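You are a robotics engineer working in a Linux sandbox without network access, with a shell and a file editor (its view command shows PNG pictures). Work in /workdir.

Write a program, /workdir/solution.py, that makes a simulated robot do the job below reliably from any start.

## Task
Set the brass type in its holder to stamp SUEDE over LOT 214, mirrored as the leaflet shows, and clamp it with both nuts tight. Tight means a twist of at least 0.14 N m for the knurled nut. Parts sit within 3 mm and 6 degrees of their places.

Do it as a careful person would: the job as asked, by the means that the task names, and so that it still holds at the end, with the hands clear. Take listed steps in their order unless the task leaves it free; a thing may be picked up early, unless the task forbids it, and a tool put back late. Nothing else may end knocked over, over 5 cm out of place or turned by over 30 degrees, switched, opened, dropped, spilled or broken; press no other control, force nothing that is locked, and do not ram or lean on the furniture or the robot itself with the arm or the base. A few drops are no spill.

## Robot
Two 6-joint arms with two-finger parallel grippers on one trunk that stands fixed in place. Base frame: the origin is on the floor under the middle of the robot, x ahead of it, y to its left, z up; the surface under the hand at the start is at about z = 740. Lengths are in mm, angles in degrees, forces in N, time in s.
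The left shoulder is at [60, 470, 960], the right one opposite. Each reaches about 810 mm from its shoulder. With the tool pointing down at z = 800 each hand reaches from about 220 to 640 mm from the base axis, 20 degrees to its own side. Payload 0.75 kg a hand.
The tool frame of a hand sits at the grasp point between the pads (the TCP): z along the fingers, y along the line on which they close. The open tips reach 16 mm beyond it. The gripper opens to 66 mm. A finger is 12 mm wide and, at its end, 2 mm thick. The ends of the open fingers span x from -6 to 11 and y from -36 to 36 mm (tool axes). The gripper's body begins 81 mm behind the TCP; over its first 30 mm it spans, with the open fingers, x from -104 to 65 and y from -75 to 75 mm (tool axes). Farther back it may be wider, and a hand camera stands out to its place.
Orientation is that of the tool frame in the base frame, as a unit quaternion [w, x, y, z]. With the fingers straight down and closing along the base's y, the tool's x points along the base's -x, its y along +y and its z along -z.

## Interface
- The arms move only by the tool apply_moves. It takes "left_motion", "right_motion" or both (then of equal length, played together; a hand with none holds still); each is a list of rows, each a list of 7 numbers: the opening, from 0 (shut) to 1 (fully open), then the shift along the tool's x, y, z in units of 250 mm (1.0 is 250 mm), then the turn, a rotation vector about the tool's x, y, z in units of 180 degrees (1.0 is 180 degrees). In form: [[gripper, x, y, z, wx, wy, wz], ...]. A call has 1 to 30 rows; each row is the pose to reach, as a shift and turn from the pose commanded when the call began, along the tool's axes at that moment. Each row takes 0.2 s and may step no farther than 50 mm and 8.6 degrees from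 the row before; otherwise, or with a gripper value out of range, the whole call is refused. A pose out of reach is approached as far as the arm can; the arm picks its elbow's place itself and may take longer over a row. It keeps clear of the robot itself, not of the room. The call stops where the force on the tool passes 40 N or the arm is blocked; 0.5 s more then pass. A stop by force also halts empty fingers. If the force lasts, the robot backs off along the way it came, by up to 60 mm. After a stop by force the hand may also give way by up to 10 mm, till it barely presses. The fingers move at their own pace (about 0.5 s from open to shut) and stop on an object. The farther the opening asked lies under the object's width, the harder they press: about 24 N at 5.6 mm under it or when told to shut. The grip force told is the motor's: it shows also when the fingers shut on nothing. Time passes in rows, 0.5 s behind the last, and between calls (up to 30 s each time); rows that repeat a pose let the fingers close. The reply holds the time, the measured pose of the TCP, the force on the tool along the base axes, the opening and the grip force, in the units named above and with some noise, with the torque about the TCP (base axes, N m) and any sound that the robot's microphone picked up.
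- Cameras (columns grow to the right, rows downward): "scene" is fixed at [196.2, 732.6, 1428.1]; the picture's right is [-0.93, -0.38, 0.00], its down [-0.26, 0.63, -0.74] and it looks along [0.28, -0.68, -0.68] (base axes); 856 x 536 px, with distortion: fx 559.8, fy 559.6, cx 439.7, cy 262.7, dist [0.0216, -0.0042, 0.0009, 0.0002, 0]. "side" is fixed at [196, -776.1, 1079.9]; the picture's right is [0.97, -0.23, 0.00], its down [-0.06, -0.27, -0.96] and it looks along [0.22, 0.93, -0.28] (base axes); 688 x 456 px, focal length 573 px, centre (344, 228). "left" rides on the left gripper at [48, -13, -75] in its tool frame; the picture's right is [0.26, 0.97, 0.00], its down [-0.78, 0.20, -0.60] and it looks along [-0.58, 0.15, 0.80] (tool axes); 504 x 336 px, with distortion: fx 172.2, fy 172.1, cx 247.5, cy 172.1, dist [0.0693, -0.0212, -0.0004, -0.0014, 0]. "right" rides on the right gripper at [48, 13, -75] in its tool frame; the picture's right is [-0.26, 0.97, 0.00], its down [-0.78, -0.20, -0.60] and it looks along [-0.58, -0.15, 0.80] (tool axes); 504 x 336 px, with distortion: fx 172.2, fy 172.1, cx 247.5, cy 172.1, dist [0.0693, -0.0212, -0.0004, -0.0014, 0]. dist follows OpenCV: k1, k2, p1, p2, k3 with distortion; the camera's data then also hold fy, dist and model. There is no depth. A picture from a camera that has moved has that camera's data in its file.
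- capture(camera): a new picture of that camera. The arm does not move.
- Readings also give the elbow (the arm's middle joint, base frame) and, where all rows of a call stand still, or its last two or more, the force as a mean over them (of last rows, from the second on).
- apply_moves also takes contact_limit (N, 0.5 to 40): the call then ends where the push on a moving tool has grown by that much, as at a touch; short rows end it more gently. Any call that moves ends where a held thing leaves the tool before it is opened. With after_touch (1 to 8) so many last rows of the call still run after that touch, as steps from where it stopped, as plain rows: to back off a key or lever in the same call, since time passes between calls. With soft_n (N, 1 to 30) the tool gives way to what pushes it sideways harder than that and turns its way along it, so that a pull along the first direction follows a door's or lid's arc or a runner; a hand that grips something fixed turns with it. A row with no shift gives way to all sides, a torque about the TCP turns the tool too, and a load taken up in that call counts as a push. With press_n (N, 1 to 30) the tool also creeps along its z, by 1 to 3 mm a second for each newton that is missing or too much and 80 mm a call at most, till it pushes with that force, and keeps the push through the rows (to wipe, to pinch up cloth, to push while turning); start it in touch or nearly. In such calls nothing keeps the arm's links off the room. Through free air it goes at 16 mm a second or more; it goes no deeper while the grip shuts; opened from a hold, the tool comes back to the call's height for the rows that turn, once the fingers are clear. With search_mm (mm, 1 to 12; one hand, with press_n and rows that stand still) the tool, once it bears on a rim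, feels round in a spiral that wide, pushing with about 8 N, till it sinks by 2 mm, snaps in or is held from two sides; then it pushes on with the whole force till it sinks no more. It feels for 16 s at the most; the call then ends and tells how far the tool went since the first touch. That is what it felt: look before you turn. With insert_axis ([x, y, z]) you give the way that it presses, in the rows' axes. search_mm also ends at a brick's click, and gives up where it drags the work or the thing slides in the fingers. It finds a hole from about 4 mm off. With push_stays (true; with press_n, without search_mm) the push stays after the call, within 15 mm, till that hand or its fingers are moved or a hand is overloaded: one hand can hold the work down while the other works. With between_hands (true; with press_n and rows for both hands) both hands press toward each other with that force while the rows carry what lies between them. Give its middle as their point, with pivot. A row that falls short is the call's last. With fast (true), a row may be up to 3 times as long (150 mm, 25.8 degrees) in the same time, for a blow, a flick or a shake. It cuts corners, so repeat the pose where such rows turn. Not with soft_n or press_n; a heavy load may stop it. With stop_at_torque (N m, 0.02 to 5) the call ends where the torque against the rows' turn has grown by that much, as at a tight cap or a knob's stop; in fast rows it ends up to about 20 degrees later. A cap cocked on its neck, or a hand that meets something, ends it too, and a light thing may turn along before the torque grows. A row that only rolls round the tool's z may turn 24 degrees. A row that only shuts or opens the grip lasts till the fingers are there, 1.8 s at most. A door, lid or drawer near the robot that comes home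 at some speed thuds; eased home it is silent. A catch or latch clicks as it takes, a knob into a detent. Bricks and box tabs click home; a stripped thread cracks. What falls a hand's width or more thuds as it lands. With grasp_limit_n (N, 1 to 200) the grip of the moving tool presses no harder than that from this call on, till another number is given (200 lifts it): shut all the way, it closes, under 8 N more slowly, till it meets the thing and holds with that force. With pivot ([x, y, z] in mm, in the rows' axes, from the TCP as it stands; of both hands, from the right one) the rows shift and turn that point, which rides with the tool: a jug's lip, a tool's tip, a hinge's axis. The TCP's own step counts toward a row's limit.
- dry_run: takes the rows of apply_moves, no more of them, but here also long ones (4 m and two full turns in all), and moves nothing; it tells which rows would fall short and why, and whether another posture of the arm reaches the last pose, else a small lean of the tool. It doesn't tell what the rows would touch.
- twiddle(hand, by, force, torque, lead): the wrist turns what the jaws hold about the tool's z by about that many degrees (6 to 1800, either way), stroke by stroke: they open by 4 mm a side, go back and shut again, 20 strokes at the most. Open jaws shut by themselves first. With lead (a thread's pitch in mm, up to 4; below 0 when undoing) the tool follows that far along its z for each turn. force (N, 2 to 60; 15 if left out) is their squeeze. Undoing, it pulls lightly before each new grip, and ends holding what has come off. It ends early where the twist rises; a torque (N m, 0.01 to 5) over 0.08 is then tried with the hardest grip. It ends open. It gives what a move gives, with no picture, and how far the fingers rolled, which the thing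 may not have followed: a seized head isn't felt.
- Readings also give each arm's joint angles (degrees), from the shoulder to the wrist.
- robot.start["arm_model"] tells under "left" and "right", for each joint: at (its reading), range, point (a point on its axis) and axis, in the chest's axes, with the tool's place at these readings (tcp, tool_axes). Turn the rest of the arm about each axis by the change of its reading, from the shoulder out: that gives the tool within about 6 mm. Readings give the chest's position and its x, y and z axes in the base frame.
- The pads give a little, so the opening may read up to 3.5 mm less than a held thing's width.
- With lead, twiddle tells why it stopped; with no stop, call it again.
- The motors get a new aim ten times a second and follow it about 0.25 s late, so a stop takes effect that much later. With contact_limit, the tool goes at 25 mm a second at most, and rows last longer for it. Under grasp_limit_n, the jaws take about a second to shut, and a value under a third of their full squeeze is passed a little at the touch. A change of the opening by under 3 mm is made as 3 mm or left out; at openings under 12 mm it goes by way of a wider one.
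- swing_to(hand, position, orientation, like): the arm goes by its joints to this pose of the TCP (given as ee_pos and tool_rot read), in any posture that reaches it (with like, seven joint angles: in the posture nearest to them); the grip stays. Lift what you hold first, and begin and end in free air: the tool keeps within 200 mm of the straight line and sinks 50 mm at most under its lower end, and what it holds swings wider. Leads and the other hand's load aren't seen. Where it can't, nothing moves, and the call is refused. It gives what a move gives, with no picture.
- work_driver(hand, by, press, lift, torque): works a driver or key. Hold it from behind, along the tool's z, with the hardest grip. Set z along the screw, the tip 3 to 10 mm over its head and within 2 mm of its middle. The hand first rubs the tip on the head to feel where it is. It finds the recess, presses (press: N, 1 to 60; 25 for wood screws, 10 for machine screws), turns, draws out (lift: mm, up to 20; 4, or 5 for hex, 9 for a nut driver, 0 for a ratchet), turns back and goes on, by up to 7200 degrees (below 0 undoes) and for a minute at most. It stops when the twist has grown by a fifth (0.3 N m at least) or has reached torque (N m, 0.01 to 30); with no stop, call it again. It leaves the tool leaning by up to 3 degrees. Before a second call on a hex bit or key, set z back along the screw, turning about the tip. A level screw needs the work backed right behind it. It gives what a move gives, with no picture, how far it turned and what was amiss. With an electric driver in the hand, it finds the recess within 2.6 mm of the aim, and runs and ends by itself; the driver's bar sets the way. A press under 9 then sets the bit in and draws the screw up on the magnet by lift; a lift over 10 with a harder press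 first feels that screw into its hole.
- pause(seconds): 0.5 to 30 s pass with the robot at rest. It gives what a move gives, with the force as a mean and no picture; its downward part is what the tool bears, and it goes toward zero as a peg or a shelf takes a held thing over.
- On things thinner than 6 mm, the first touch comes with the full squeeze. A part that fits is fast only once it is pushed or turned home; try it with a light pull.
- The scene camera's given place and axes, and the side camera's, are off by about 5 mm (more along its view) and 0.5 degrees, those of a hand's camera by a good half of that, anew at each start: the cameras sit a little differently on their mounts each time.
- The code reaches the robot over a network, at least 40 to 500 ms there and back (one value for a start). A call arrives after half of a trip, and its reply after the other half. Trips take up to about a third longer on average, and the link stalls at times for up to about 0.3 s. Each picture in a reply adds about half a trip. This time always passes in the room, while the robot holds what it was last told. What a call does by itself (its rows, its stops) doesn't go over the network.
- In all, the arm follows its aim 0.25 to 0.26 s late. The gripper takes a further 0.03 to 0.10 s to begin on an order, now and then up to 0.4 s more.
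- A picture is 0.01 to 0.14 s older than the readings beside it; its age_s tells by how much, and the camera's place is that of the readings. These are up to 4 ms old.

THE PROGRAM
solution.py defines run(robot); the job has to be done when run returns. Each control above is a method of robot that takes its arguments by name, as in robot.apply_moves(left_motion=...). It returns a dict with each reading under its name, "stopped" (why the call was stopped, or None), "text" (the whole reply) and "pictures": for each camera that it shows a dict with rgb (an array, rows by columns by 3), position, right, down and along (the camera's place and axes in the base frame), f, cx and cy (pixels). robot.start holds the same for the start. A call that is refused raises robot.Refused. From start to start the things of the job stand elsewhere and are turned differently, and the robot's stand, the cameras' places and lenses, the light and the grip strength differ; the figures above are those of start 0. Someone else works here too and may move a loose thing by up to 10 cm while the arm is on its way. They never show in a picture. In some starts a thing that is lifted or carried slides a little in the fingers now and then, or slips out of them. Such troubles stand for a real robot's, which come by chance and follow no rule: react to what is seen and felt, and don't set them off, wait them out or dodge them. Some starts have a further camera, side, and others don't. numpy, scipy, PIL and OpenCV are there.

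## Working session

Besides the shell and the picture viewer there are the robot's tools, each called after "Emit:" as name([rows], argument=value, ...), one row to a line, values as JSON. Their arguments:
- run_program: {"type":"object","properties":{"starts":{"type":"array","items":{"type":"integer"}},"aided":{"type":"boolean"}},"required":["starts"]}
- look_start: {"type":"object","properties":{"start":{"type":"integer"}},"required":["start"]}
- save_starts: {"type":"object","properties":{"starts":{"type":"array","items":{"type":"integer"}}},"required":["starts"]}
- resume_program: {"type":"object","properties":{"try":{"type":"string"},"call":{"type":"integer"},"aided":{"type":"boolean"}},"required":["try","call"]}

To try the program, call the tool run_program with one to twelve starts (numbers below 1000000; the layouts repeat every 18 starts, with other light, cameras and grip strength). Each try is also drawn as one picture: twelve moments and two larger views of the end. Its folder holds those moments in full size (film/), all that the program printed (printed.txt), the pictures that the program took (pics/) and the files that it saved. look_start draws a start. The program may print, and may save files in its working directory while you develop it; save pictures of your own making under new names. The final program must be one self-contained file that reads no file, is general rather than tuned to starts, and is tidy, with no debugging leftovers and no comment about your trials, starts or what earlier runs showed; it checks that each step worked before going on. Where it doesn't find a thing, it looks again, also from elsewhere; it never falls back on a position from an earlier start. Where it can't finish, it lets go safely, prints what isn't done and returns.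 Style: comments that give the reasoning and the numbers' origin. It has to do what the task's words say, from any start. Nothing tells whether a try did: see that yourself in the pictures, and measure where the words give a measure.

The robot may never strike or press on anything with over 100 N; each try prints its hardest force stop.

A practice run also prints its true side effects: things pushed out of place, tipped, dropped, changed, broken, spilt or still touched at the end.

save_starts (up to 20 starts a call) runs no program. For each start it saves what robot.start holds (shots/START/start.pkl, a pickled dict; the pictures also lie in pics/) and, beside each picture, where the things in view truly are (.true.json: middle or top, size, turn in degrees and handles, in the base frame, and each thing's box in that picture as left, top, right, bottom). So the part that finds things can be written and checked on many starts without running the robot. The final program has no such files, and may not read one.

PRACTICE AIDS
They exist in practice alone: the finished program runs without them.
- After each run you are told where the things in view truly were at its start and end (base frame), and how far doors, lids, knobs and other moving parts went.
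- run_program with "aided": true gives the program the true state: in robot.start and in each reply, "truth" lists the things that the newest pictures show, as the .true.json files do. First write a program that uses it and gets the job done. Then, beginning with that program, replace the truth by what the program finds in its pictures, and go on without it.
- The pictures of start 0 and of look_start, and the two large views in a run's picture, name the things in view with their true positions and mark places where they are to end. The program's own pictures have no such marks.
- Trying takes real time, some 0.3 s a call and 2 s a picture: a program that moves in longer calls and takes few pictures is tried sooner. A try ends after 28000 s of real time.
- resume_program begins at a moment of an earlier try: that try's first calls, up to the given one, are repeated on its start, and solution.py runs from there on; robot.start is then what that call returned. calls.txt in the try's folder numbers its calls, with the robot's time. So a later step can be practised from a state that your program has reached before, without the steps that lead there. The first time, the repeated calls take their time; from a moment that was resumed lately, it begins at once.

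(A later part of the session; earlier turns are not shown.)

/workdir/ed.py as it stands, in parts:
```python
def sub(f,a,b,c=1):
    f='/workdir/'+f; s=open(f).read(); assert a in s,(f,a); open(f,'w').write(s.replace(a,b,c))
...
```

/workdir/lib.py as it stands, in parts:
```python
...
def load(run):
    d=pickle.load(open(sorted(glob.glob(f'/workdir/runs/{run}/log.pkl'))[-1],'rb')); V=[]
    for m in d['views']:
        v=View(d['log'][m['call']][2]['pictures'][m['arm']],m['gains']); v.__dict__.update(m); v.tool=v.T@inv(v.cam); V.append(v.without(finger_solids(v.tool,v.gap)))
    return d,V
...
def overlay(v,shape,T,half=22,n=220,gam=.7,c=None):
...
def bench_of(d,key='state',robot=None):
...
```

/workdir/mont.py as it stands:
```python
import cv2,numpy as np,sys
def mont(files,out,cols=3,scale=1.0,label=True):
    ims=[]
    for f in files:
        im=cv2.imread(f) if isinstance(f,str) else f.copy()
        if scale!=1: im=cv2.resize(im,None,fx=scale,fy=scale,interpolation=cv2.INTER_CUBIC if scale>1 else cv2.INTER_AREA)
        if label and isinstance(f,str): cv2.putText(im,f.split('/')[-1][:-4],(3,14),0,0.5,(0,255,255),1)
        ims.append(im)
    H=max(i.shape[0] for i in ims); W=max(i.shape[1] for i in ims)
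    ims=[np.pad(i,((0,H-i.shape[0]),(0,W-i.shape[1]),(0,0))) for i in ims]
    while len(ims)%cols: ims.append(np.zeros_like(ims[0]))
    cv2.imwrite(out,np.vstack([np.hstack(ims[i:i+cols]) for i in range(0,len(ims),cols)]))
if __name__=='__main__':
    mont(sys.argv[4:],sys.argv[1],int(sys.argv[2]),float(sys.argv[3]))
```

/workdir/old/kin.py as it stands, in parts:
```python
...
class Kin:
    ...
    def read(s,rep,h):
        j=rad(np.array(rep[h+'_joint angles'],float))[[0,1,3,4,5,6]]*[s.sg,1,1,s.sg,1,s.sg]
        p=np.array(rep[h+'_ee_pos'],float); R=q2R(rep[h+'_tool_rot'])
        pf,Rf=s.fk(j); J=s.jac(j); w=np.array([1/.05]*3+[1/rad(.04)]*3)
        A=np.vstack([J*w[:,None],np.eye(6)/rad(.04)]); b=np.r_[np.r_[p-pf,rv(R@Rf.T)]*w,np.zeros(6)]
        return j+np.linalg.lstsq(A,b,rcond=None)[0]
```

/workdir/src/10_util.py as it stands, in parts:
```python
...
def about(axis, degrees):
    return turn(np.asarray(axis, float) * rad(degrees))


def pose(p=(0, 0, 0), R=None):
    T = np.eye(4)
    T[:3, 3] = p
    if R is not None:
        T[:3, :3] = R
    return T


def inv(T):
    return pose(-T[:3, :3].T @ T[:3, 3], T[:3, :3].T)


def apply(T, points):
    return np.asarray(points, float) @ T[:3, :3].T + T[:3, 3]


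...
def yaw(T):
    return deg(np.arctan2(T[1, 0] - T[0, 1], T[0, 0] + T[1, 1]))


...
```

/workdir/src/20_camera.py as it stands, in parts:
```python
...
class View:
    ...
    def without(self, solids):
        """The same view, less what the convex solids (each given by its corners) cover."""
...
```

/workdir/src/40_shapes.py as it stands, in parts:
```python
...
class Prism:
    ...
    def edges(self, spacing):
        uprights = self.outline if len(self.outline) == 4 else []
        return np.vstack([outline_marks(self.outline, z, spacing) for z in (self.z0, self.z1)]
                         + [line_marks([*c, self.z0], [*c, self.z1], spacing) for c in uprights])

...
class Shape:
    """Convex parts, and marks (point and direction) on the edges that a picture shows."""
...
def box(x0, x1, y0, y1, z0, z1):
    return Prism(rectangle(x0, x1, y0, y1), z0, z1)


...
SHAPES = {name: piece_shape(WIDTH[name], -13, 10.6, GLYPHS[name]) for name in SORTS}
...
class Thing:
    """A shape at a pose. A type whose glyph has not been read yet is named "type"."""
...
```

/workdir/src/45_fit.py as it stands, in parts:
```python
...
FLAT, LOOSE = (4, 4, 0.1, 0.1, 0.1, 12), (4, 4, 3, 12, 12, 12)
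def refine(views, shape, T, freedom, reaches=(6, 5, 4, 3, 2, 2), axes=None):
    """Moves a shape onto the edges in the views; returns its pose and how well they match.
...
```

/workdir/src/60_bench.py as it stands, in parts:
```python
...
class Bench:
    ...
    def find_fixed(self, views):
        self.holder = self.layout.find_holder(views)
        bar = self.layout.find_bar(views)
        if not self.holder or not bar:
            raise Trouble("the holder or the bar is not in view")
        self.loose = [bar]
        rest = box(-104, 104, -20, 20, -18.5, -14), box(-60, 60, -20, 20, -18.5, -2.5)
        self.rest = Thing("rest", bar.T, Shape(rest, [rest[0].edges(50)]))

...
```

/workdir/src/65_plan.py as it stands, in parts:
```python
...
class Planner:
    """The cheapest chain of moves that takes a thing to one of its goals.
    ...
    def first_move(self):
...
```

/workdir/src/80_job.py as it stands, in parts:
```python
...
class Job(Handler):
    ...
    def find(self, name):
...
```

```bash
cd /workdir && cat src/70_handle.py src/80_job.py src/dev.py explib.py exp7.py exp8.py lib.py build.sh calls.py ed.py m32.py
```

```text
# ---------------------------------------------------------------- taking and putting down

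class Handler(Bench):
    """Moves loose things, checking by picture and by the fingers' gap at each step."""

    def screened(self, view, subject):
        """The view without the load and the small things that may stand before the subject."""
        things = [thing for thing in self.loose + self.fitted if thing is not subject]
        if subject is not self.holder:
            things = [thing for thing in things if norm(thing.at - view.eye) < norm(subject.at - view.eye)]
        if self.held:
            things.append(self.held.moved(view.arm.tool))
        return view.without([solid for thing in things for solid in thing.solids])

    def confirm(self, view, thing):
        """Sharpens a thing's pose from a close picture; False if it is not there any more."""
        views = [self.screened(view, thing)]
        level = tilt(thing.T) < 3
        if thing.kind == "type" and level:
            seen = read_face(views, thing.T, (-10, 0, 10), FLAT)
            T, there = seen.T, seen.name == thing.name and seen.score > 0.85
        else:
            T, score = refine(views, thing.shape, thing.T, FLAT if level else (3, 3, 0.3, 2, 2, 6), axes=np.eye(3))
            there = score > 0.22 and looks_like(views, Thing(thing.name, T, thing.shape))
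        if there:
            thing.T = T
        return there

    def take(self, thing, move):
        """Picks a thing up. Returns False, with the hand still empty, if it lies otherwise than planned."""
        arm, planned = move.arm, thing.T
        self.travel(arm, self.hover(thing.T @ move.grasp @ pose(-30 * Z)), move.width + APPROACH)
        if not self.confirm(arm.look(), thing):
            raise Lost(thing)
        if norm((thing.T - planned)[:3, 3]) > 3 or angle(thing.T, planned) > 4 and thing.kind != "nut":
            return False
        if thing.kind == "nut":         # its turn about its own axis means nothing
            thing.T = pose(thing.at, planned[:3, :3])
        goal = thing.T @ move.grasp
        arm.approach(goal @ pose(-Z), -30 * goal[:3, 2], 5)
        if norm((arm.tool - goal)[:3, 3]) > 6:
            raise Lost(thing)
        arm.settle(goal, 1.3, 0.7 if thing.name == "bar" else 1.2, -6 * goal[:3, 2])
        arm.grip(0)
        if not move.width - 4.5 < arm.gap < move.width + 1.5:
            raise Lost(thing)

        # The pads centre the thing and turn it flat to them.
        T = inv(arm.tool) @ thing.T
        R = turn(np.cross(T[:3, :3] @ move.line, Y))
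        T = pose(PAD_X * X + TIP * Z, R) @ pose(-PAD_X * X - TIP * Z) @ T
        self.held = Thing(thing.name, shifted(T, -T[1, 3] * Y), thing.shape)
        self.loose.remove(thing)
        arm.line(self.hover(arm.tool, self.load_points(), arm.gap), ease=False)
        return True

    def check_load(self, view):
        """Measures how the load sits in the fingers now, for it may have slid or swung."""
        tool = view.arm.tool
        T, score = refine([view], self.held.shape, tool @ self.held.T, (1, 0.7, 1, 1, 6, 1), axes=tool[:3, :3])
        self.held.T, self.held.score = inv(tool) @ T, score

    def let_go(self, width):
        arm = self.active
        arm.grip(width + RELEASE)
        thing, self.held = self.held.moved(arm.tool), None
        arm.line(arm.tool @ pose(-30 * Z), step=10, ease=False)
        return thing

    def put_down(self, move):
        arm = move.arm
        self.travel(arm, self.hover(move.target @ inv(self.held.T), self.load_points(), arm.gap))
        self.check_load(arm.look())
        goal = move.target @ inv(self.held.T)
        arm.line(shifted(goal, 6 * Z), ease=False)
        arm.line(shifted(goal, -0.3 * Z), step=3, learning=0)
        thing = self.let_go(move.width)
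        thing.T = pose([*thing.at[:2], move.rest[2, 3]], move.rest[:3, :3])
        self.loose.append(thing)
        arm.line(self.hover(arm.tool, gap=arm.gap))
        if not self.confirm(arm.look(), thing):
            raise Lost(thing)
        return thing

    def fetch(self, thing, goals, lean_cost=1.0):
        """Brings a thing into the hand, in a grip that suits one of its goals; returns that move."""
        for _ in range(8):
            move = Planner(self, thing, goals, lean_cost).first_move()
            if self.take(thing, move):
                if move.final:
                    return move
                thing = self.put_down(move)
        raise Trouble(f"the {thing.name} does not come to lie well")

    def check_holder(self, views):
        """Follows the holder, which may have shifted, and all that is in it."""
        views = [self.screened(view, self.holder) for view in views]
        T, score = refine(views, self.holder.shape, self.holder.T, FLAT)
        self.holder.score = score
        for thing in self.fitted:
            thing.T = T @ inv(self.holder.T) @ thing.T
        self.holder.T = T

    def recover(self):
        """Brings the hand into free air, open and empty. Returns what it has let go of, if anything."""
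        arm, thing = self.active, None
        if arm:
            if self.held:
                thing, self.held = self.held.moved(arm.tool), None
            arm.grip(max(arm.gap + RELEASE, 25))
            top = self.hover(arm.tool, gap=OPEN)
            if top[2, 3] > arm.tool[2, 3]:
                arm.line(top, ease=False, learning=0)
            arm.resync()
        return thing

    def insist(self, step, *details):
        """Runs a step again after each trouble, having looked anew for what went astray."""
        for tries_left in range(5, -1, -1):
            try:
                return step(*details)
            except Trouble as trouble:
                say('TROUBLE', trouble)
                if not tries_left:
                    raise
                astray = self.recover() or getattr(trouble, "thing", None)
                if astray:
                    self.search(astray)


# ---------------------------------------------------------------- the job

# The leaflet's two lines, with the red stripe toward the setter: each is set from right to left.
LINES = {ROW_Y: ("S", "U", "E", "D", "E"), -ROW_Y: ("L", "O", "T", "spacer", "2", "1", "4")}


class Job(Handler):

    def seat(self, name, y, edge):
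        """A piece's place in the holder's axes, with its right side at x = edge."""
        return pose([edge - WIDTH[name] / 2, y, -POCKET_DEPTH - SHAPES[name].corners[:, 2].min()])

    def find(self, name):
        things = [thing for thing in self.loose if thing.name == name]
        if not things and name in SORTS:
            for thing in sorted((t for t in self.loose if t.name == "type"),
                                key=lambda t: abs(np.ptp(t.shape.corners[:, 0]) + 0.4 - WIDTH[name])):
                self.put_down(self.fetch(thing, []))
                return self.find(name)
        if not things:
            raise Trouble(f"no {name} was found")
        return things[0]

    def set_piece(self, name, y, edge, last):
        thing = self.find(name)
        seat = self.seat(thing.name, y, edge)
        seats = [seat] + [seat @ pose(R=about(Z, 180))] * (thing.name in ("O", "1", "spacer"))
        move = self.fetch(thing, [self.holder.T @ T for T in seats])
        arm, seat = move.arm, inv(self.holder.T) @ move.target

        def tool_for(dx, dy, dz):
            return self.holder.T @ shifted(seat, [dx, dy, dz]) @ inv(self.held.T)

        def offset():
            return (inv(self.holder.T) @ arm.tool @ self.held.T - seat)[:3, 3]

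        self.travel(arm, self.hover(tool_for(-3, 0, 0), self.load_points(), arm.gap))
        view = arm.look()
        before = self.held.T
        self.check_load(view)
        self.check_holder([view])
        say(thing.name, arm.name, 'lean', round(180 - tilt(arm.tool)), 'gap', arm.gap, 'load', (self.held.T - before)[:3, 3], deg(turn_of(self.held.T[:3, :3] @ before[:3, :3].T)), round(self.held.score, 2), 'holder', self.holder.at, round(yaw(self.holder.T), 2), round(self.holder.score, 2), view.located is not None)
        for dy in (0, 0.7, -0.7, 1.4, -1.4):
            over = tool_for(-3, dy, POCKET_DEPTH + 2)
            arm.approach(over, 8 * Z)
            arm.settle(over, 0.6, 1.2)
            a = offset()
            dx = -3
            if last:
                dx = 1.5
                arm.line(tool_for(dx, dy, POCKET_DEPTH + 1.5), step=2, learning=0)
                say('  pushed', offset())
            arm.line(tool_for(dx, dy, -1.5), step=3, learning=0)
            say('  over', a, 'down', offset(), arm.reply[arm.name + '_wrist_force'])
            if offset()[2] < 3:
                break
        if not last:
            arm.line(tool_for(2.5, 0, 0.7), step=2, learning=0)
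            say('  slid', offset(), arm.reply[arm.name + '_wrist_force'])
            arm.line(tool_for(offset()[0], 0, -0.5), step=2, learning=0)
        thing = self.let_go(move.width)
        self.fitted.append(thing)
        arm.line(self.hover(arm.tool, gap=arm.gap))
        view = arm.look()
        self.check_holder([view])
        seen = refine([self.screened(view, thing)], thing.shape, self.holder.T @ seat, (2, 1, 1, 2, 2, 3))
        thing.T = seen[0]
        local = inv(self.holder.T) @ thing.T
        say('  seen', (local - seat)[:3, 3], deg(turn_of(local[:3, :3] @ seat[:3, :3].T)), round(seen[1], 2), 'holder', self.holder.at, round(yaw(self.holder.T), 2))

    def set_lines(self):
        for y, names in LINES.items():
            edge = POCKET_END
            for k, name in enumerate(names):
                self.insist(self.set_piece, name, y, edge, k == len(names) - 1)
                edge -= WIDTH[name]

# ---- development only
import pickle, time, traceback, builtins
np.set_printoptions(precision=2,suppress=True,linewidth=170)
class Spy:
    def __init__(s,r): s.r=r; s.start=r.start; s.Refused=r.Refused; s.log=[('start',{},r.start)]; s.truth=r.start.get('truth'); s.now=0
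    def __getattr__(s,name):
        def call(**kw):
            rep=getattr(s.r,name)(**kw); s.log.append((name,kw,rep)); s.now=rep.get('time_s',s.now); return rep
        return call
VIEWS=[]; DUMP={}; SPY=[]
def say(*a):
    with open('say.txt','a') as f: builtins.print(f'[{len(SPY[0].log)-1} {SPY[0].now:.0f}s]',*a,file=f)
_look=Arm.look
def look(self,*a,**k):
    v=_look(self,*a,**k); v.call=len(self.robot.log)-1; v.gap=self.gap; v.cam=self.camera; VIEWS.append(v); return v
Arm.look=look
FOLLOW=DUMP['follow']=[]
_follow=Arm.follow
def follow(self,path,opening=None,ease=True,learning=.35,**o):
    q0,free=self.q,learning>0; _follow(self,path,opening,ease,learning,**o)
    FOLLOW.append(dict(call=len(self.robot.log)-1,arm=self.name,q0=q0,path=path,q=self.q,bias=self.bias.copy(),ease=ease,free=free,cmd=self.command,shoulder=self.shoulder))
Arm.follow=follow
def state_of(b):
    th=lambda t:t and dict(name=t.name,T=t.T,score=t.score,parts=[(p.outline,p.z0,p.z1) for p in t.shape.parts])
    L=b.layout
    return dict(fits=[a.fit.copy() for a in b.arms],sight=[list(a.sightings) for a in b.arms],bias=[a.bias.copy() for a in b.arms],
        layout=L and dict(low=L.low,high=L.high,middle=L.middle,front=L.front,fixtures=[th(t) for t in L.fixtures]),
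        holder=th(b.holder),rest=th(b.rest),loose=[th(t) for t in b.loose],fitted=[th(t) for t in b.fitted])
def dump(spy):
    vs=[dict(call=v.call,T=v.T,arm=v.arm.name,gains=v.arm.gains,gap=v.gap,cam=v.arm.camera,q=v.q,located=v.located,tag=getattr(v,'tag',None)) for v in VIEWS]
    fits={v.arm.name:v.arm.fit for v in VIEWS}
    pickle.dump(dict(log=spy.log,views=vs,fits=fits,dump=DUMP),open('log.pkl','wb'))
def run(robot):
    spy=Spy(robot); SPY.append(spy)
    try: main(spy)
    except Exception as e:
        say(traceback.format_exc()); builtins.print('EXC',repr(e)[:100])
    finally: dump(spy)
def truth_of(rep):
    th=rep['truth']; return th['things'] if isinstance(th,dict) else th
def report(spy,b):
    tr={}
    for name,kw,rep in spy.log:
        if rep.get('truth'):
            for t in truth_of(rep): tr[(t['name'],tuple(np.round(np.array(t['centre'][:2])/8)))]=t
    tr=list(tr.values())
    h=[t for t in tr if 'holder' in t['name']][0]
    off=b.holder.at-h['centre']; off[2]=0
    hh=[t for t in tr if 'bar' in t['name']][0]; bar=[t for t in b.loose if t.name=='bar'][0]; off=bar.at-hh['centre']; off[2]=0
    say('off',off,'holder',b.holder.at-off,round(yaw(b.holder.T),1),h['centre'],h['yaw'],round(b.holder.score,2),'bar',round(bar.score,2))
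    used=set(); line=[]
    for t in tr:
        if t['size'][0]>100: continue
        c=np.array(t['centre'])+off
        th=min(b.loose,key=lambda x:norm(x.at-c)); d=norm(th.at-c)
        if d>6: line.append(f"MISSED {t['name']} {t['centre']}"); continue
        used.add(id(th))
        line.append(f"{th.name}:{t['size'][0]:.0f} d{d:.1f} s{th.score:.2f}"+(f" T{tilt(th.T):.0f}/{t['tilt']}" if t['tilt'] or tilt(th.T)>3 else ''))
    line+=[f'EXTRA {x.name} {x.at-off} {x.score:.2f}' for x in b.loose if id(x) not in used and x.name not in ('bar','B','7')]
    say('; '.join(line))

def quick_survey(b):
    """survey without the close inspections of spacers"""
    STOCK['spacer']=0; b.survey(); STOCK['spacer']=1
def reading(arm):
    r=arm.reply; n=arm.name
    return f"F{r[n+'_wrist_force']} M{r[n+'_moment']} gap {r[n+'_finger_gap']} grip {r[n+'_grip_force']}"
def true_of(spy,word):
    return [(t['centre'],t['yaw'],t['tilt']) for t in truth_of(spy.log[-1][2]) if word in t['name']]
def extra_text(rep):
    return ' | '.join(l for l in rep['text'].split('\n') if not l.startswith(('left','right','chest','time_s','truth')))[:400]
def bar_step(b):
    spy=b.robot
    bar=b.find('bar')
    move=b.fetch(bar,[b.holder.T@pose([0,0,21],about(Z,a)) for a in (0,180)])
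    arm=move.arm; say('bar',arm.name,move.grasp[:3,3],'lean',180-tilt(arm.tool),reading(arm))
    def inhand(tag):
        v=arm.look(); v.tag=tag; H=b.held.T
        T,s=refine([v],b.held.shape,arm.tool@H,(1,.7,.5,8,8,1),(12,9,6,4,3,2,2),axes=arm.tool[:3,:3]); b.held.T=inv(arm.tool)@T
        DUMP[tag]=T
        say(tag,(b.held.T-H)[:3,3],deg(turn_of(b.held.T[:3,:3]@H[:3,:3].T)),round(s,2),'tilt',round(tilt(T),1),T[:3,3],true_of(spy,'bar')); return v
    inhand('lifted')
    seat=inv(b.holder.T)@move.target
    tool_for=lambda d: b.holder.T@shifted(seat,d)@inv(b.held.T)
    def offs():
        L=inv(b.holder.T)@arm.tool@b.held.T
        return (apply(L,[[-82,0,0],[82,0,0]])-apply(seat,[[-82,0,0],[82,0,0]])).ravel()
    b.travel(arm,b.hover(tool_for([0,0,0]),b.load_points(),arm.gap))
    b.check_holder([inhand('over')])
    dz=HOLDER_TOP+18.7-apply(tool_for([0,0,0]),finger_points(arm.gap,[0]).reshape(-1,3))[:,2].min()
    arm.approach(tool_for([0,0,dz+2]),6*Z); b.check_holder([inhand('low')]); arm.settle(tool_for([0,0,dz]),.4,.7); say('dz',dz,'offs',offs())
    bar=b.let_go(move.width); bar.T=shifted(move.target,-19.5*Z); b.fitted.append(bar); arm.line(b.hover(arm.tool,gap=arm.gap)); arm.look().tag='bar set'; say(true_of(spy,'bar'))
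    for x in (82,-82):
        for v in b.look_round(apply(b.holder.T,[x,0,5]),110,2): v.tag='bar end'
def nut_step(b,x):
    spy=b.robot
    nut=b.find('nut')
    goals=[b.holder.T@pose([x,0,9.5],about(Z,a)@about(X,f)) for a in range(0,360,20) for f in (0,180)]
    move=b.fetch(nut,goals,30); arm=move.arm; seat=inv(b.holder.T)@move.target
    tool_for=lambda d: b.holder.T@shifted(seat,d)@inv(b.held.T)
    b.travel(arm,b.hover(tool_for([0,0,0]),b.load_points(),arm.gap))
    v=arm.look(); v.tag='nut over'; H=b.held.T; b.check_load(v); b.check_holder([v])
    say('nut',arm.name,'lean',180-tilt(arm.tool),b.held.at,H[:3,3],b.held.score,reading(arm))
    H=b.held.T
    off=lambda: (inv(b.holder.T)@arm.tool@H-seat)[:3,3]
    arm.approach(tool_for([0,0,12]),6*Z); arm.settle(tool_for([0,0,11]),.4,.8); say('over',off())
    DUMP[f'nut{x}']=(len(spy.log)-1,state_of(b),arm.name,arm.command,H)
    arm.line(tool_for([0,0,4]),step=2,learning=0); say('on',off(),reading(arm)); arm.look().tag='nut on'; say(true_of(spy,'nut'))
    for k in range(4):
        arm.take(spy.twiddle(hand=arm.name,by=900 if k else 200,lead=1.0,torque=0.2,force=15)); say('twiddle',off(),reading(arm),extra_text(arm.reply)); arm.look().tag='tw'; say(true_of(spy,'nut'))
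    b.fitted.append(Thing('nut',move.target)); b.held=None; arm.forget_command(); b.recover()
def main(spy):
    b=Job(spy); quick_survey(b); DUMP['state']=state_of(b); report(spy,b)
    b.insist(bar_step,b)
    for x in (82,-82): b.insist(nut_step,b,x)
    for a in b.arms: b.park(a)
def bar_step(b):
    spy=b.robot
    bar=b.find('bar')
    move=b.fetch(bar,[b.holder.T@pose([0,0,21],about(Z,a)) for a in (0,180)])
    arm=move.arm; say('bar',arm.name,move.grasp[:3,3],'lean',180-tilt(arm.tool),reading(arm))
    def inhand(tag):
        v=arm.look(); v.tag=tag; H=b.held.T
        T,s=refine([v],b.held.shape,arm.tool@H,(1,.7,.5,8,8,1),(12,9,6,4,3,2,2),axes=arm.tool[:3,:3]); b.held.T=inv(arm.tool)@T
        DUMP[tag]=T
        say(tag,(b.held.T-H)[:3,3],deg(turn_of(b.held.T[:3,:3]@H[:3,:3].T)),round(s,2),'tilt',round(tilt(T),1),T[:3,3],true_of(spy,'bar')); return v
    inhand('lifted')
    seat=inv(b.holder.T)@move.target
    tool_for=lambda d: b.holder.T@shifted(seat,d)@inv(b.held.T)
    def offs():
        L=inv(b.holder.T)@arm.tool@b.held.T
        return (apply(L,[[-82,0,0],[82,0,0]])-apply(seat,[[-82,0,0],[82,0,0]])).ravel()
    b.travel(arm,b.hover(tool_for([0,0,0]),b.load_points(),arm.gap))
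    b.check_holder([inhand('over')])
    dz=HOLDER_TOP+18.7-apply(tool_for([0,0,0]),finger_points(arm.gap,[0]).reshape(-1,3))[:,2].min()
    arm.approach(tool_for([0,0,dz+2]),6*Z); b.check_holder([inhand('low')]); arm.settle(tool_for([0,0,dz]),.4,.7); say('dz',dz,'offs',offs())
    bar=b.let_go(move.width); bar.T=shifted(move.target,-19.5*Z); b.fitted.append(bar); arm.line(b.hover(arm.tool,gap=arm.gap)); arm.look().tag='bar set'; say(true_of(spy,'bar'))
    for x in (82,-82):
        for v in b.look_round(apply(b.holder.T,[x,0,5]),110,2): v.tag='bar end'
def nut_step(b,x):
    spy=b.robot
    nut=b.find('nut')
    goals=[b.holder.T@pose([x,0,9.5],about(Z,a)@about(X,f)) for a in range(0,360,20) for f in (0,180)]
    move=b.fetch(nut,goals,30); arm=move.arm; seat=inv(b.holder.T)@move.target
    tool_for=lambda d: b.holder.T@shifted(seat,d)@inv(b.held.T)
    b.travel(arm,b.hover(tool_for([0,0,0]),b.load_points(),arm.gap))
    v=arm.look(); v.tag='nut over'; H=b.held.T; b.check_load(v); b.check_holder([v])
    say('nut',arm.name,'lean',180-tilt(arm.tool),b.held.at,H[:3,3],b.held.score,reading(arm))
    H=b.held.T
    off=lambda: (inv(b.holder.T)@arm.tool@H-seat)[:3,3]
    arm.approach(tool_for([0,0,12]),6*Z); arm.settle(tool_for([0,0,11]),.4,.8); say('over',off())
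    DUMP[f'nut{x}']=(len(spy.log)-1,state_of(b),arm.name,arm.command,H)
    arm.line(tool_for([0,0,4]),step=2,learning=0); say('on',off(),reading(arm)); arm.look().tag='nut on'; say(true_of(spy,'nut'))
    for k in range(4):
        arm.take(spy.twiddle(hand=arm.name,by=900 if k else 200,lead=1.0,torque=0.2,force=15)); say('twiddle',off(),reading(arm),extra_text(arm.reply)); arm.look().tag='tw'; say(true_of(spy,'nut'))
    b.fitted.append(Thing('nut',move.target)); b.held=None; arm.forget_command(); b.recover()
def main(spy):
    b=Job(spy); b.survey(); DUMP['state']=state_of(b); report(spy,b)
    b.set_lines(); DUMP['lines']=state_of(b); DUMP['lines at']=(len(spy.log)-1,[a.command for a in b.arms],b.active.name)
    b.insist(bar_step,b)
    for x in (82,-82): b.insist(nut_step,b,x)
    for a in b.arms: b.park(a)
import glob,pickle,sys,json,time
for f in sorted(glob.glob('/workdir/src/[0-9]*.py')): exec(compile(open(f).read(),f,'exec'))
from mont import mont
np.set_printoptions(precision=2,suppress=True,linewidth=170)
def load(run):
    d=pickle.load(open(sorted(glob.glob(f'/workdir/runs/{run}/log.pkl'))[-1],'rb')); V=[]
    for m in d['views']:
        v=View(d['log'][m['call']][2]['pictures'][m['arm']],m['gains']); v.__dict__.update(m); v.tool=v.T@inv(v.cam); V.append(v.without(finger_solids(v.tool,v.gap)))
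    return d,V
def bgr(a): return np.ascontiguousarray(np.clip(a,0,255).astype(np.uint8)[...,::-1])
def rect(v,T,x0,x1,y0,y1,s,img=None):
    """plane z=0 of frame T, x to the right, y up"""
    xs,ys=np.arange(x0,x1,s)+s/2,np.arange(y1,y0,-s)-s/2
    P=np.stack([*np.meshgrid(xs,ys),np.zeros((len(ys),len(xs)))],-1)
    return cv2.remap(v.rgb if img is None else img,v.pixels(apply(T,P)).astype(np.float32),None,cv2.INTER_CUBIC)
def gridded(im,x0,x1,y0,y1,s,step=10,gam=1.0,lines=False):
    im=bgr(255*(np.clip(im,0,255)/255)**gam)
    for x in range(int(np.ceil(x0/step))*step,int(x1),step):
        u=int((x-x0)/s); cv2.line(im,(u,0),(u,im.shape[0] if lines else 14),(0,200,255) if x==0 else (0,200,0),1); cv2.putText(im,str(x),(u+1,10),0,.33,(0,0,255))
    for y in range(int(np.ceil(y0/step))*step,int(y1),step):
        u=int((y1-y)/s); cv2.line(im,(0,u),(im.shape[1] if lines else 14,u),(0,200,255) if y==0 else (0,200,0),1); cv2.putText(im,str(y),(0,u-1),0,.33,(0,0,255))
    return im
def stack(vs,T,x0,x1,y0,y1,s,pw=2):
    acc=0;W=0
    xs,ys=np.arange(x0,x1,s)+s/2,np.arange(y1,y0,-s)-s/2
    P=apply(T,np.stack([*np.meshgrid(xs,ys),np.zeros((len(ys),len(xs)))],-1))
    for v in vs:
        uv=v.pixels(P).astype(np.float32); d=v.eye-P; r=norm(d,axis=-1)
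        w=v.sees(uv)*(np.maximum(d@T[:3,2],0)/r**2*100)**pw
        acc=acc+w[...,None]*cv2.remap(v.rgb,uv,None,cv2.INTER_CUBIC); W=W+w
    return (acc/(W[...,None]+1e-9)).astype(np.float32)
def facing(v,c,half=24,n=160):
    """virtual upright camera aimed at c"""
    d=unit(c-v.eye); r=unit(np.cross(d,Z)); u=np.cross(r,d)
    return rect(v,pose(c,np.array([r,u,-d]).T),-half,half,-half,half,2*half/n)
def overlay(v,shape,T,half=22,n=220,gam=.7,c=None):
    c=T[:3,3] if c is None else c
    d=unit(c-v.eye); r=unit(np.cross(d,Z)); u=np.cross(r,d); F=pose(c,np.array([r,u,-d]).T)
    im=bgr(255*(np.clip(rect(v,F,-half,half,-half,half,2*half/n),0,255)/255)**gam)
    if shape is None: return im
    m=shape.marks[~shape.hides(shape.marks[:,:3],apply(inv(T),v.eye))]
    P=apply(inv(F)@T,m[:,:3]); e=apply(inv(F),v.eye); P=P[:,:2]*e[2]/(e[2]-P[:,2:])
    for x,y in P:
        i,j=int((half-y)*n/2/half),int((x+half)*n/2/half)
        if 0<=i<n and 0<=j<n: im[i,j]=(0,0,255) if n<200 else (0,255,0)
    return im
def groups(run):
    d,V=load(run); G={}
    for v in V:
        if v.tag: G.setdefault(tuple(v.tag[1]),[]).append(v)
    out=[]
    for t in d['dump']['truth']:
        c=np.array(t['centre'])+d['dump']['off']
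        vs=[v for k in G for v in G[k] if v.tag[0]==t['name'] and norm(np.array(k)-c)<(3 if t['size'][0]<100 else 100)]
        out.append((t,c,vs))
    return out,V
def thing_of(t):
    if t is None: return None
    if t['name'] in SHAPES: return Thing(t['name'],t['T'],score=t['score'])
    parts=[Prism(*p) for p in t['parts']]
    return Thing(t['name'],t['T'],Shape(parts,[p.edges(5) if t['name']=='type' else p.edges(200) for p in parts]),t['score'])
def bench_of(d,key='state',robot=None):
    s=d['dump'][key]
    class R: start=d['log'][0][2]
    b=Job(robot or R)
    for a,f,si in zip(b.arms,s['fits'],s['sight']): a.fit=f.copy(); a.sightings=list(si)
    L=b.layout=Layout.__new__(Layout); L.__dict__.update(s['layout']); L.fixtures=[thing_of(t) for t in L.fixtures]
    L.leaflet=L.fixtures[0]; L.boards=[t for t in L.fixtures if t.name=='board']
    b.holder,b.rest=(thing_of(s[k]) for k in ('holder','rest'))
    b.loose=[thing_of(t) for t in s['loose']]; b.fitted=[thing_of(t) for t in s['fitted']]
    return b
#!/bin/bash
# build.sh [exp.py ...]: development build; build.sh final: the plain program
cd /workdir
if [ "$1" = final ]; then cat src/[0-9]*.py > solution.py; else cat src/[0-9]*.py src/dev.py "$@" > solution.py; fi
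python3 -m py_compile solution.py
# calls.py run a b [pic.png]: readings of calls a..b, and their pictures
exec(open('/workdir/lib.py').read())
d,V=load(sys.argv[1]); a,b=int(sys.argv[2]),int(sys.argv[3])
for i,(n,kw,rep) in enumerate(d['log']):
    if a<=i<=b and n!='capture':
        h=kw.get('hand') or ('left' if 'left_motion' in kw else 'right')
        print(i,n[:5],h[0],len(kw.get(h+'_motion',[])),rep['time_s'],rep[h+'_ee_pos'],'F',rep[h+'_wrist_force'],rep[h+'_finger_gap'],(rep['stopped'] or '')[:150])
vs=[v for v in V if a<=v.call<=b][:6]; print([v.call for v in vs])
if vs:
    s=1 if len(vs)<3 else .66
    ims=[cv2.resize(bgr(255*(np.clip(v.rgb,0,255)/255)**.8),None,fx=s,fy=s,interpolation=cv2.INTER_AREA) for v in vs]
    while len(ims)>3 and len(ims)%3: ims.append(0*ims[0])
    cv2.imwrite('o.png',np.vstack([np.hstack(ims[i:i+3]) for i in range(0,len(ims),3)]))
def sub(f,a,b,c=1):
    f='/workdir/'+f; s=open(f).read(); assert a in s,(f,a); open(f,'w').write(s.replace(a,b,c))
def cut(f,a,b,new):
    """replace from marker a up to (not including) marker b (None = end)"""
    f='/workdir/'+f; s=open(f).read(); i=s.index(a); j=len(s) if b is None else s.index(b,i); open(f,'w').write(s[:i]+new+s[j:])
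exec(open('/workdir/lib.py').read())
d,V=load('028_start7'); b=bench_of(d); b.loose=[b.find('bar')]; b.rest=None; b.layout.fixtures=[]
for s in range(18):
    t=json.load(open(glob.glob(f'shots/{s}/pics/*scene.true.json')[0])); t=t['things'] if isinstance(t,dict) else t
    g=lambda w:[x for x in t if w in x['name']]
    if not g('bar') or not g('holder'): print(s,'-'); continue
    B,H=g('bar')[0],g('holder')[0]; off=np.array([-18,30,0]); bar=b.loose[0]
    bar.T=pose(B['centre']+off,about(Z,B['yaw'])); b.holder.T=pose([*(H['centre']+off)[:2],HOLDER_TOP],about(Z,H['yaw']))
    try:
        P=Planner(b,bar,[b.holder.T@pose([0,0,21],about(Z,a)) for a in (0,180)]); m=P.first_move(); z=m.grasp[:3,2]
        r=f'{m.arm.name} lean {deg(np.arctan2(z[0],-z[2])):.0f} roll {deg(np.arcsin(z[1])):.0f}'
    except Trouble: r='NONE'
    st=[min(norm((apply(b.holder.T,[x,0,0])-off-a.shoulder)[:2]) for a in b.arms) for x in (82,-82)]
    print(s,B['centre'],B['yaw'],H['centre'],H['yaw'],r,np.round(st))
```

```bash
cd /workdir && python3 - <<'E'
exec(open('ed.py').read())
sub('src/60_bench.py',"rest = box(-104, 104, -20, 20, -18.5, -14), box(-60, 60, -20, 20, -18.5, -2.5)","rest = [box(-104, 104, -20, 20, -18.5, -14)] + [box(x - 6, x + 6, -20, 20, -18.5, -2.5) for x in (-55, 55)]")
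E
python3 - <<'E'
exec(open('/workdir/lib.py').read())
for r in ('029_start7','029_start4'):
    d,V=load(r); b=bench_of(d); bar=b.find('bar')
    rest = [box(-104, 104, -20, 20, -18.5, -14)] + [box(x - 6, x + 6, -20, 20, -18.5, -2.5) for x in (-55, 55)]
    b.rest = Thing("rest", bar.T, Shape(rest, [rest[0].edges(50)]))
    t=time.time()
    P=Planner(b,bar,[b.holder.T@pose([0,0,21],about(Z,a)) for a in (0,180)]); m=P.first_move(); print(m.arm.name,m.grasp,time.time()-t)
E
./build.sh explib.py exp7.py
```

```text
left [[-0.99  0.01  0.13  0.61]
 [ 0.    1.   -0.07  1.12]
 [-0.13 -0.07 -0.99 14.58]
 [ 0.    0.    0.    1.  ]] 0.3017158508300781
left [[-0.87  0.1   0.49 -1.87]
 [ 0.    0.98 -0.21  3.33]
 [-0.5  -0.18 -0.85 15.  ]
 [ 0.    0.    0.    1.  ]] 0.5630340576171875
```

Emit:
run_program(starts=[7,4], aided=true)

```text
start 7: the program ran to its end; ended at 521 s after 225 calls; force stops 0; side effects: ls nut1 is still touched; picture: runs/030_start7/film.png
truly, at the start (base frame, mm): type holder middle [400.0, 200.0, 759.0], turned -1.0 degrees; brass type middle [460.0, -117.0, 763.0], turned 144.0 degrees; brass type middle [578.0, 447.0, 753.0], turned 154.0 degrees; brass type middle [439.0, 108.0, 753.0], turned 5.0 degrees; brass type middle [329.0, 399.0, 753.0], turned 31.0 degrees; brass type middle [515.0, 412.0, 753.0], turned 93.0 degrees; brass type middle [557.0, -18.0, 753.0], turned -129.0 degrees; brass type middle [564.0, 331.0, 753.0], turned -107.0 degrees; brass type middle [492.0, 113.0, 753.0], turned 168.0 degrees; spacer block middle [474.0, 408.0, 760.0], turned -143.0 degrees; brass type middle [524.0, 281.0, 753.0], turned 43.0 degrees; brass type middle [467.0, 63.0, 753.0], turned -77.0 degrees; brass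 type middle [330.0, -167.0, 753.0], turned -152.0 degrees; clamp bar middle [552.0, 151.0, 758.0], turned -90.0 degrees; knurled nut middle [631.0, 488.0, 744.0], turned 89.0 degrees; knurled nut middle [509.0, -153.0, 744.0], turned 176.0 degrees
truly, at the end (base frame, mm): type holder middle [400.0, 200.0, 759.0], turned -1.0 degrees; brass type middle [460.0, -117.0, 763.0], turned 144.0 degrees; brass type middle [578.0, 447.0, 753.0], turned 154.0 degrees; brass type middle [439.0, 108.0, 753.0], turned 5.0 degrees; brass type middle [329.0, 399.0, 753.0], turned 31.0 degrees; brass type middle [515.0, 412.0, 753.0], turned 93.0 degrees; brass type middle [557.0, -18.0, 753.0], turned -129.0 degrees; brass type middle [564.0, 331.0, 753.0], turned -107.0 degrees; brass type middle [492.0, 113.0, 753.0], turned 168.0 degrees; spacer block middle [474.0, 408.0, 760.0], turned -143.0 degrees; brass type middle [524.0, 281.0, 753.0], turned 43.0 degrees; brass type middle [467.0, 63.0, 753.0], turned -77.0 degrees; brass type middle [330.0, -167.0, 753.0], turned -152.0 degrees; clamp bar middle [405.0, 204.0, 781.0], turned 176.0 degrees; knurled nut middle [631.0, 488.0, 744.0], turned 89.0 degrees; knurled nut middle [482.0, 201.0, 788.0], turned 173.0 degrees
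EXC Trouble('the left arm does not settle')

start 4: the program ran to its end; ended at 453 s after 176 calls; force stops 0; side effects: none; picture: runs/030_start4/film.png
truly, at the start (base frame, mm): type holder middle [407.0, 170.0, 759.0], turned -90.0 degrees; brass type middle [602.0, -190.0, 753.0], turned -39.0 degrees; brass type middle [336.0, 226.0, 753.0], turned -170.0 degrees; brass type middle [527.0, 4.0, 753.0], turned -16.0 degrees; brass type middle [557.0, 503.0, 753.0], turned 151.0 degrees; brass type middle [290.0, 101.0, 753.0], turned 56.0 degrees; brass type middle [326.0, 156.0, 753.0], turned 22.0 degrees; brass type middle [291.0, 314.0, 753.0], turned 85.0 degrees; brass type middle [598.0, -115.0, 753.0], turned -171.0 degrees; spacer block middle [418.0, 302.0, 760.0], turned 172.0 degrees; brass type middle [436.0, 530.0, 753.0], turned -72.0 degrees; brass type middle [478.0, 253.0, 753.0], turned 52.0 degrees; brass type middle [301.0, -110.0, 753.0], turned 136.0 degrees; clamp bar middle [533.0, 173.0, 758.0], turned -89.0 degrees; knurled nut middle [307.0, 440.0, 744.0], turned -79.0 degrees; knurled nut middle [545.0, -48.0, 744.0], turned -25.0 degrees
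truly, at the end (base frame, mm): type holder middle [407.0, 170.0, 759.0], turned -90.0 degrees; brass type middle [602.0, -190.0, 753.0], turned -39.0 degrees; brass type middle [336.0, 226.0, 753.0], turned -170.0 degrees; brass type middle [527.0, 4.0, 753.0], turned -16.0 degrees; brass type middle [557.0, 503.0, 753.0], turned 151.0 degrees; brass type middle [290.0, 101.0, 753.0], turned 56.0 degrees; brass type middle [326.0, 156.0, 753.0], turned 22.0 degrees; brass type middle [291.0, 314.0, 753.0], turned 85.0 degrees; brass type middle [598.0, -115.0, 753.0], turned -171.0 degrees; spacer block middle [418.0, 302.0, 760.0], turned 172.0 degrees; brass type middle [436.0, 530.0, 753.0], turned -72.0 degrees; brass type middle [478.0, 253.0, 753.0], turned 52.0 degrees; brass type middle [301.0, -110.0, 753.0], turned 136.0 degrees; clamp bar middle [410.0, 170.0, 767.0], turned 90.0 degrees; knurled nut middle [307.0, 440.0, 744.0], turned -79.0 degrees; knurled nut middle [393.0, 4.0, 754.0], turned 29.0 degrees
EXC Trouble('no clear way for the arm')
```

```bash
cd /workdir && for s in 7 4; do echo == $s; cut -c1-330 runs/030_start$s/say.txt | grep -v '^  ' | grep -v MISSED | head -60; done
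```

```text
== 7
[90 204s] off [-18.49 -19.41   0.  ] holder [400.25 202.63 763.4 ] -1.1 [400.0, 200.0, 759.0] -1.0 0.49 bar 0.47
[102 236s] bar left [ 0.61  1.12 14.58] lean 8.852921937602531 F[-4.1, 2.1, -8.1] M[-0.07, -0.27, -0.03] gap 20.7 grip 31.7
[103 236s] lifted [-0.18 -0.09 -0.16] [-2.76  0.23 -0.4 ] 0.49 tilt 0.9 [532.63 132.34 788.95] [([551.0, 153.0, 789.0], -91.0, 1)]
[105 240s] over [-0.34 -0.09 -0.14] [-0.19  0.23  0.23] 0.53 tilt 0.6 [380.96 184.74 795.22] [([400.0, 205.0, 795.0], 178.0, 2)]
[107 243s] low [-0.26  0.02 -0.07] [-0.33  0.32  0.04] 0.54 tilt 0.8 [380.19 185.36 786.58] [([400.0, 205.0, 786.0], 179.0, 1)]
[115 263s] dz 1.8651425601088931 offs [-0.39 -0.06  0.94 -0.39 -0.47  1.1 ]
[119 269s] [([401.0, 203.0, 781.0], 178.0, 0)]
[127 282s] TROUBLE no clear way for the arm
[130 286s] TROUBLE no clear way for the arm
[132 290s] TROUBLE no clear way for the arm
[134 293s] TROUBLE no clear way for the arm
[139 308s] TROUBLE the nut is not where it was expected
[212 489s] nut left lean 0.08743935753989263 [-0.6   0.26 15.34] [-0.79  0.   14.78] 0.4495193926513768 F[6.9, -4.3, -1.4] M[0.19, 0.13, -0.02] gap 20.7 grip 31.7
[225 521s] TROUBLE the left arm does not settle
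[225 521s] Traceback (most recent call last):
<run_path>.Trouble: the left arm does not settle

== 4
[78 204s] off [-19.   -19.43   0.  ] holder [410.87 169.77 763.54] -90.0 [407.0, 170.0, 759.0] -90.0 0.56 bar 0.46
[93 246s] bar left [-1.87  3.33 15.  ] lean 31.9131968193592 F[8.1, -6.1, -8.2] M[-0.21, -0.17, -0.11] gap 20.6 grip 31.7
[94 246s] lifted [-0.6   0.23 -0.25] [-3.22  0.03  0.3 ] 0.32 tilt 7.5 [515.1  152.53 795.56] [([533.0, 173.0, 796.0], -94.0, 3)]
[97 256s] over [-1.1  -0.15 -0.41] [-0.68  0.92  0.57] 0.75 tilt 1.4 [389.46 152.16 793.05] [([408.0, 172.0, 793.0], 89.0, 4)]
[99 259s] low [-0.25 -0.01 -0.11] [-0.48  0.1   0.29] 0.69 tilt 0.7 [390.61 152.32 784.47] [([409.0, 173.0, 784.0], 90.0, 3)]
[101 265s] dz -0.07491629204355377 offs [-0.06 -0.07 -0.18 -0.06  0.27 -0.46]
[105 271s] [([410.0, 170.0, 767.0], 90.0, 0)]
[130 335s] TROUBLE the nut is not where it was expected
[176 453s] Traceback (most recent call last):
<run_path>.Lost: the nut is not where it was expected

During handling of the above exception, another exception occurred:

Traceback (most recent call last):
<run_path>.Trouble: no clear way for the arm
```

```bash
cd /workdir && cat runs/030_start7/say.txt | tail -30 | cut -c1-200; python3 calls.py 030_start7 103 126
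```

```text
[90 204s] S:20 d0.6 s0.93; U:22 d0.7 s0.92; E:19 d0.5 s0.96; D:22 d0.8 s0.91; MISSED brass type [515.0, 412.0, 753.0]; L:15 d1.0 s0.92; O:18 d0.2 s0.97; T:16 d1.0 s0.97; MISSED spacer block [474.0, 40
[102 236s] bar left [ 0.61  1.12 14.58] lean 8.852921937602531 F[-4.1, 2.1, -8.1] M[-0.07, -0.27, -0.03] gap 20.7 grip 31.7
[103 236s] lifted [-0.18 -0.09 -0.16] [-2.76  0.23 -0.4 ] 0.49 tilt 0.9 [532.63 132.34 788.95] [([551.0, 153.0, 789.0], -91.0, 1)]
[105 240s] over [-0.34 -0.09 -0.14] [-0.19  0.23  0.23] 0.53 tilt 0.6 [380.96 184.74 795.22] [([400.0, 205.0, 795.0], 178.0, 2)]
[107 243s] low [-0.26  0.02 -0.07] [-0.33  0.32  0.04] 0.54 tilt 0.8 [380.19 185.36 786.58] [([400.0, 205.0, 786.0], 179.0, 1)]
[115 263s] dz 1.8651425601088931 offs [-0.39 -0.06  0.94 -0.39 -0.47  1.1 ]
[119 269s] [([401.0, 203.0, 781.0], 178.0, 0)]
[127 282s] TROUBLE no clear way for the arm
[130 286s] TROUBLE no clear way for the arm
[132 290s] TROUBLE no clear way for the arm
[134 293s] TROUBLE no clear way for the arm
[139 308s] TROUBLE the nut is not where it was expected
[212 489s] nut left lean 0.08743935753989263 [-0.6   0.26 15.34] [-0.79  0.   14.78] 0.4495193926513768 F[6.9, -4.3, -1.4] M[0.19, 0.13, -0.02] gap 20.7 grip 31.7
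[225 521s] TROUBLE the left arm does not settle
[225 521s] Traceback (most recent call last):
  File "solution.py", line 1837, in run
    try: main(spy)
         ~~~~^^^^^
  File "solution.py", line 1917, in main
    for x in (82,-82): b.insist(nut_step,b,x)
                       ~~~~~~~~^^^^^^^^^^^^^^
  File "solution.py", line 1716, in insist
    return step(*details)
  File "solution.py", line 1908, in nut_step
    arm.approach(tool_for([0,0,12]),6*Z); arm.settle(tool_for([0,0,11]),.4,.8); say('over',off())
                                          ~~~~~~~~~~^^^^^^^^^^^^^^^^^^^^^^^^^^
  File "solution.py", line 615, in settle
    raise Trouble(f"the {self.name} arm does not settle")
<run_path>.Trouble: the left arm does not settle

104 apply l 18 240.5 [401.1, 207.6, 808.7] F [1.9, -1.3, -3.5] 20.7 
106 apply l 9 243.2 [399.8, 208.6, 799.8] F [-0.5, 0.8, -2.2] 20.7 
108 apply l 9 245.8 [401.6, 205.7, 797.9] F [0.2, -0.6, -3.8] 20.7 
109 apply l 9 248.5 [402.2, 207.2, 799.4] F [0.7, -0.3, -1.7] 20.7 
110 apply l 9 250.9 [401.5, 206.8, 799.7] F [-2.6, 2.1, -2.1] 20.7 
111 apply l 9 253.4 [400.8, 207.1, 800.1] F [-3.7, 3.6, -3.3] 20.7 
112 apply l 9 255.9 [401.2, 208.3, 799.4] F [-3.3, 2.2, -4.5] 20.7 
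113 apply l 9 258.3 [401.6, 207.6, 800.3] F [-2.3, 2.5, -1.6] 20.7 
114 apply l 9 260.9 [401.8, 207.4, 799.8] F [-2.4, 1.0, -3.0] 20.7 
115 apply l 9 263.4 [401.6, 206.3, 798.9] F [-4.6, 3.1, -3.3] 20.7 
116 apply l 4 265.4 [401.4, 206.5, 799.0] F [2.3, -1.2, 0.6] 27.6 
117 apply l 4 267.0 [396.1, 208.0, 827.4] F [-0.4, 0.6, -7.4] 27.6 
118 apply l 5 268.6 [396.6, 206.9, 828.9] F [-2.1, 2.4, -2.0] 27.6 
120 apply l 9 271.3 [495.0, 179.8, 812.8] F [1.1, -0.1, -1.5] 65.7 
122 apply l 12 274.6 [530.2, 226.6, 822.1] F [-2.7, 2.2, -1.4] 65.7 
124 apply l 11 277.7 [357.9, 233.4, 810.1] F [4.5, -2.8, -0.7] 65.7 
126 apply l 16 281.8 [332.2, 192.9, 811.2] F [-1.1, 3.2, -1.9] 65.7 
[103, 105, 107, 119, 121, 123]
```

View /workdir/o.png

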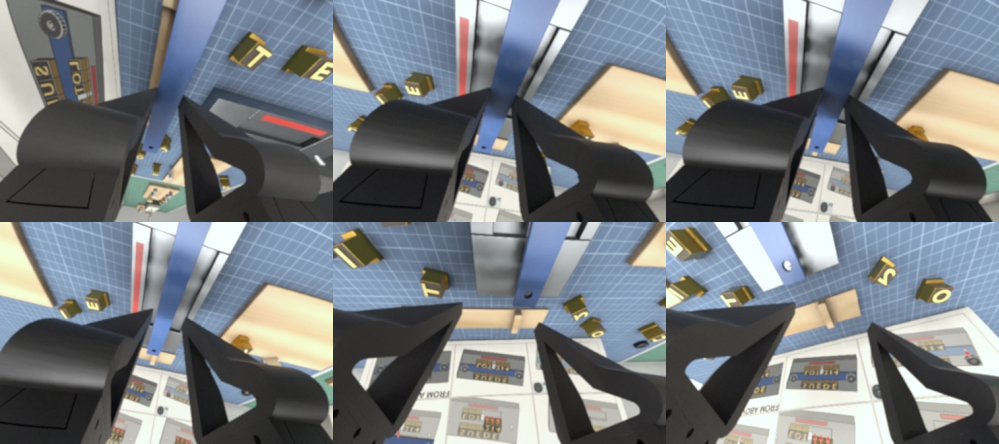

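```bash
cd /workdir && cat > m33.py <<'E'
exec(open('/workdir/lib.py').read())
ims=[]
for r,z in (('030_start7',16.5),('030_start4',2.5)):
    d,V=load(r); b=bench_of(d)
    vs=[v for v in V if v.tag in('bar end','bar set')]
    H,s=refine(vs,b.holder.shape,b.holder.T,FLAT)
    B,s2=refine(vs,SHAPES['bar'],H@pose([0,0,z]),(2,2,1,1,1,2))
    L=inv(H)@B
    print(r,(inv(b.holder.T)@H)[:3,3],yaw(inv(b.holder.T)@H),s,s2,apply(L,[[82,0,0],[-82,0,0]]).ravel())
    for t in ('over','low'):
        v=[v for v in V if v.tag==t][0]
        H1,s=refine([v.without(Thing('bar',d['dump'][t]).solids)],b.holder.shape,b.holder.T,FLAT); print(t,(inv(H)@H1)[:3,3],yaw(inv(H)@H1),s,v.located is not None)
    for v,x in zip(vs[1:],(82,82,-82,-82)):
        ims.append(overlay(v,None,H,16,200,c=apply(H,[x,0,14])))
cv2.imwrite('o.png',np.vstack([np.hstack(ims[:4]),np.hstack(ims[4:])]))
E
python3 m33.py
```

```text
030_start7 [ 0.06 -0.02  0.  ] -0.10889402303688779 0.41611808591404764 0.47295687470967246 [ 83.28  -0.61  16.64 -80.72   0.37  16.66]
over [-0.06 -0.    0.  ] -0.008401169334428086 0.680206047310502 True
low [-0.11  0.04  0.01] -0.060200840293882146 0.6550658613163233 True
030_start4 [-0.    0.02 -0.  ] 0.016798765124919048 0.49747503085578415 0.5075780774149055 [ 82.49  -0.36   3.23 -81.5   -0.02   3.1 ]
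over [-0.05  0.06 -0.02] -0.010002573537343327 0.7088437534238599 True
low [-0.07  0.12 -0.03] -0.0017085430549834946 0.6930350180170108 True
```

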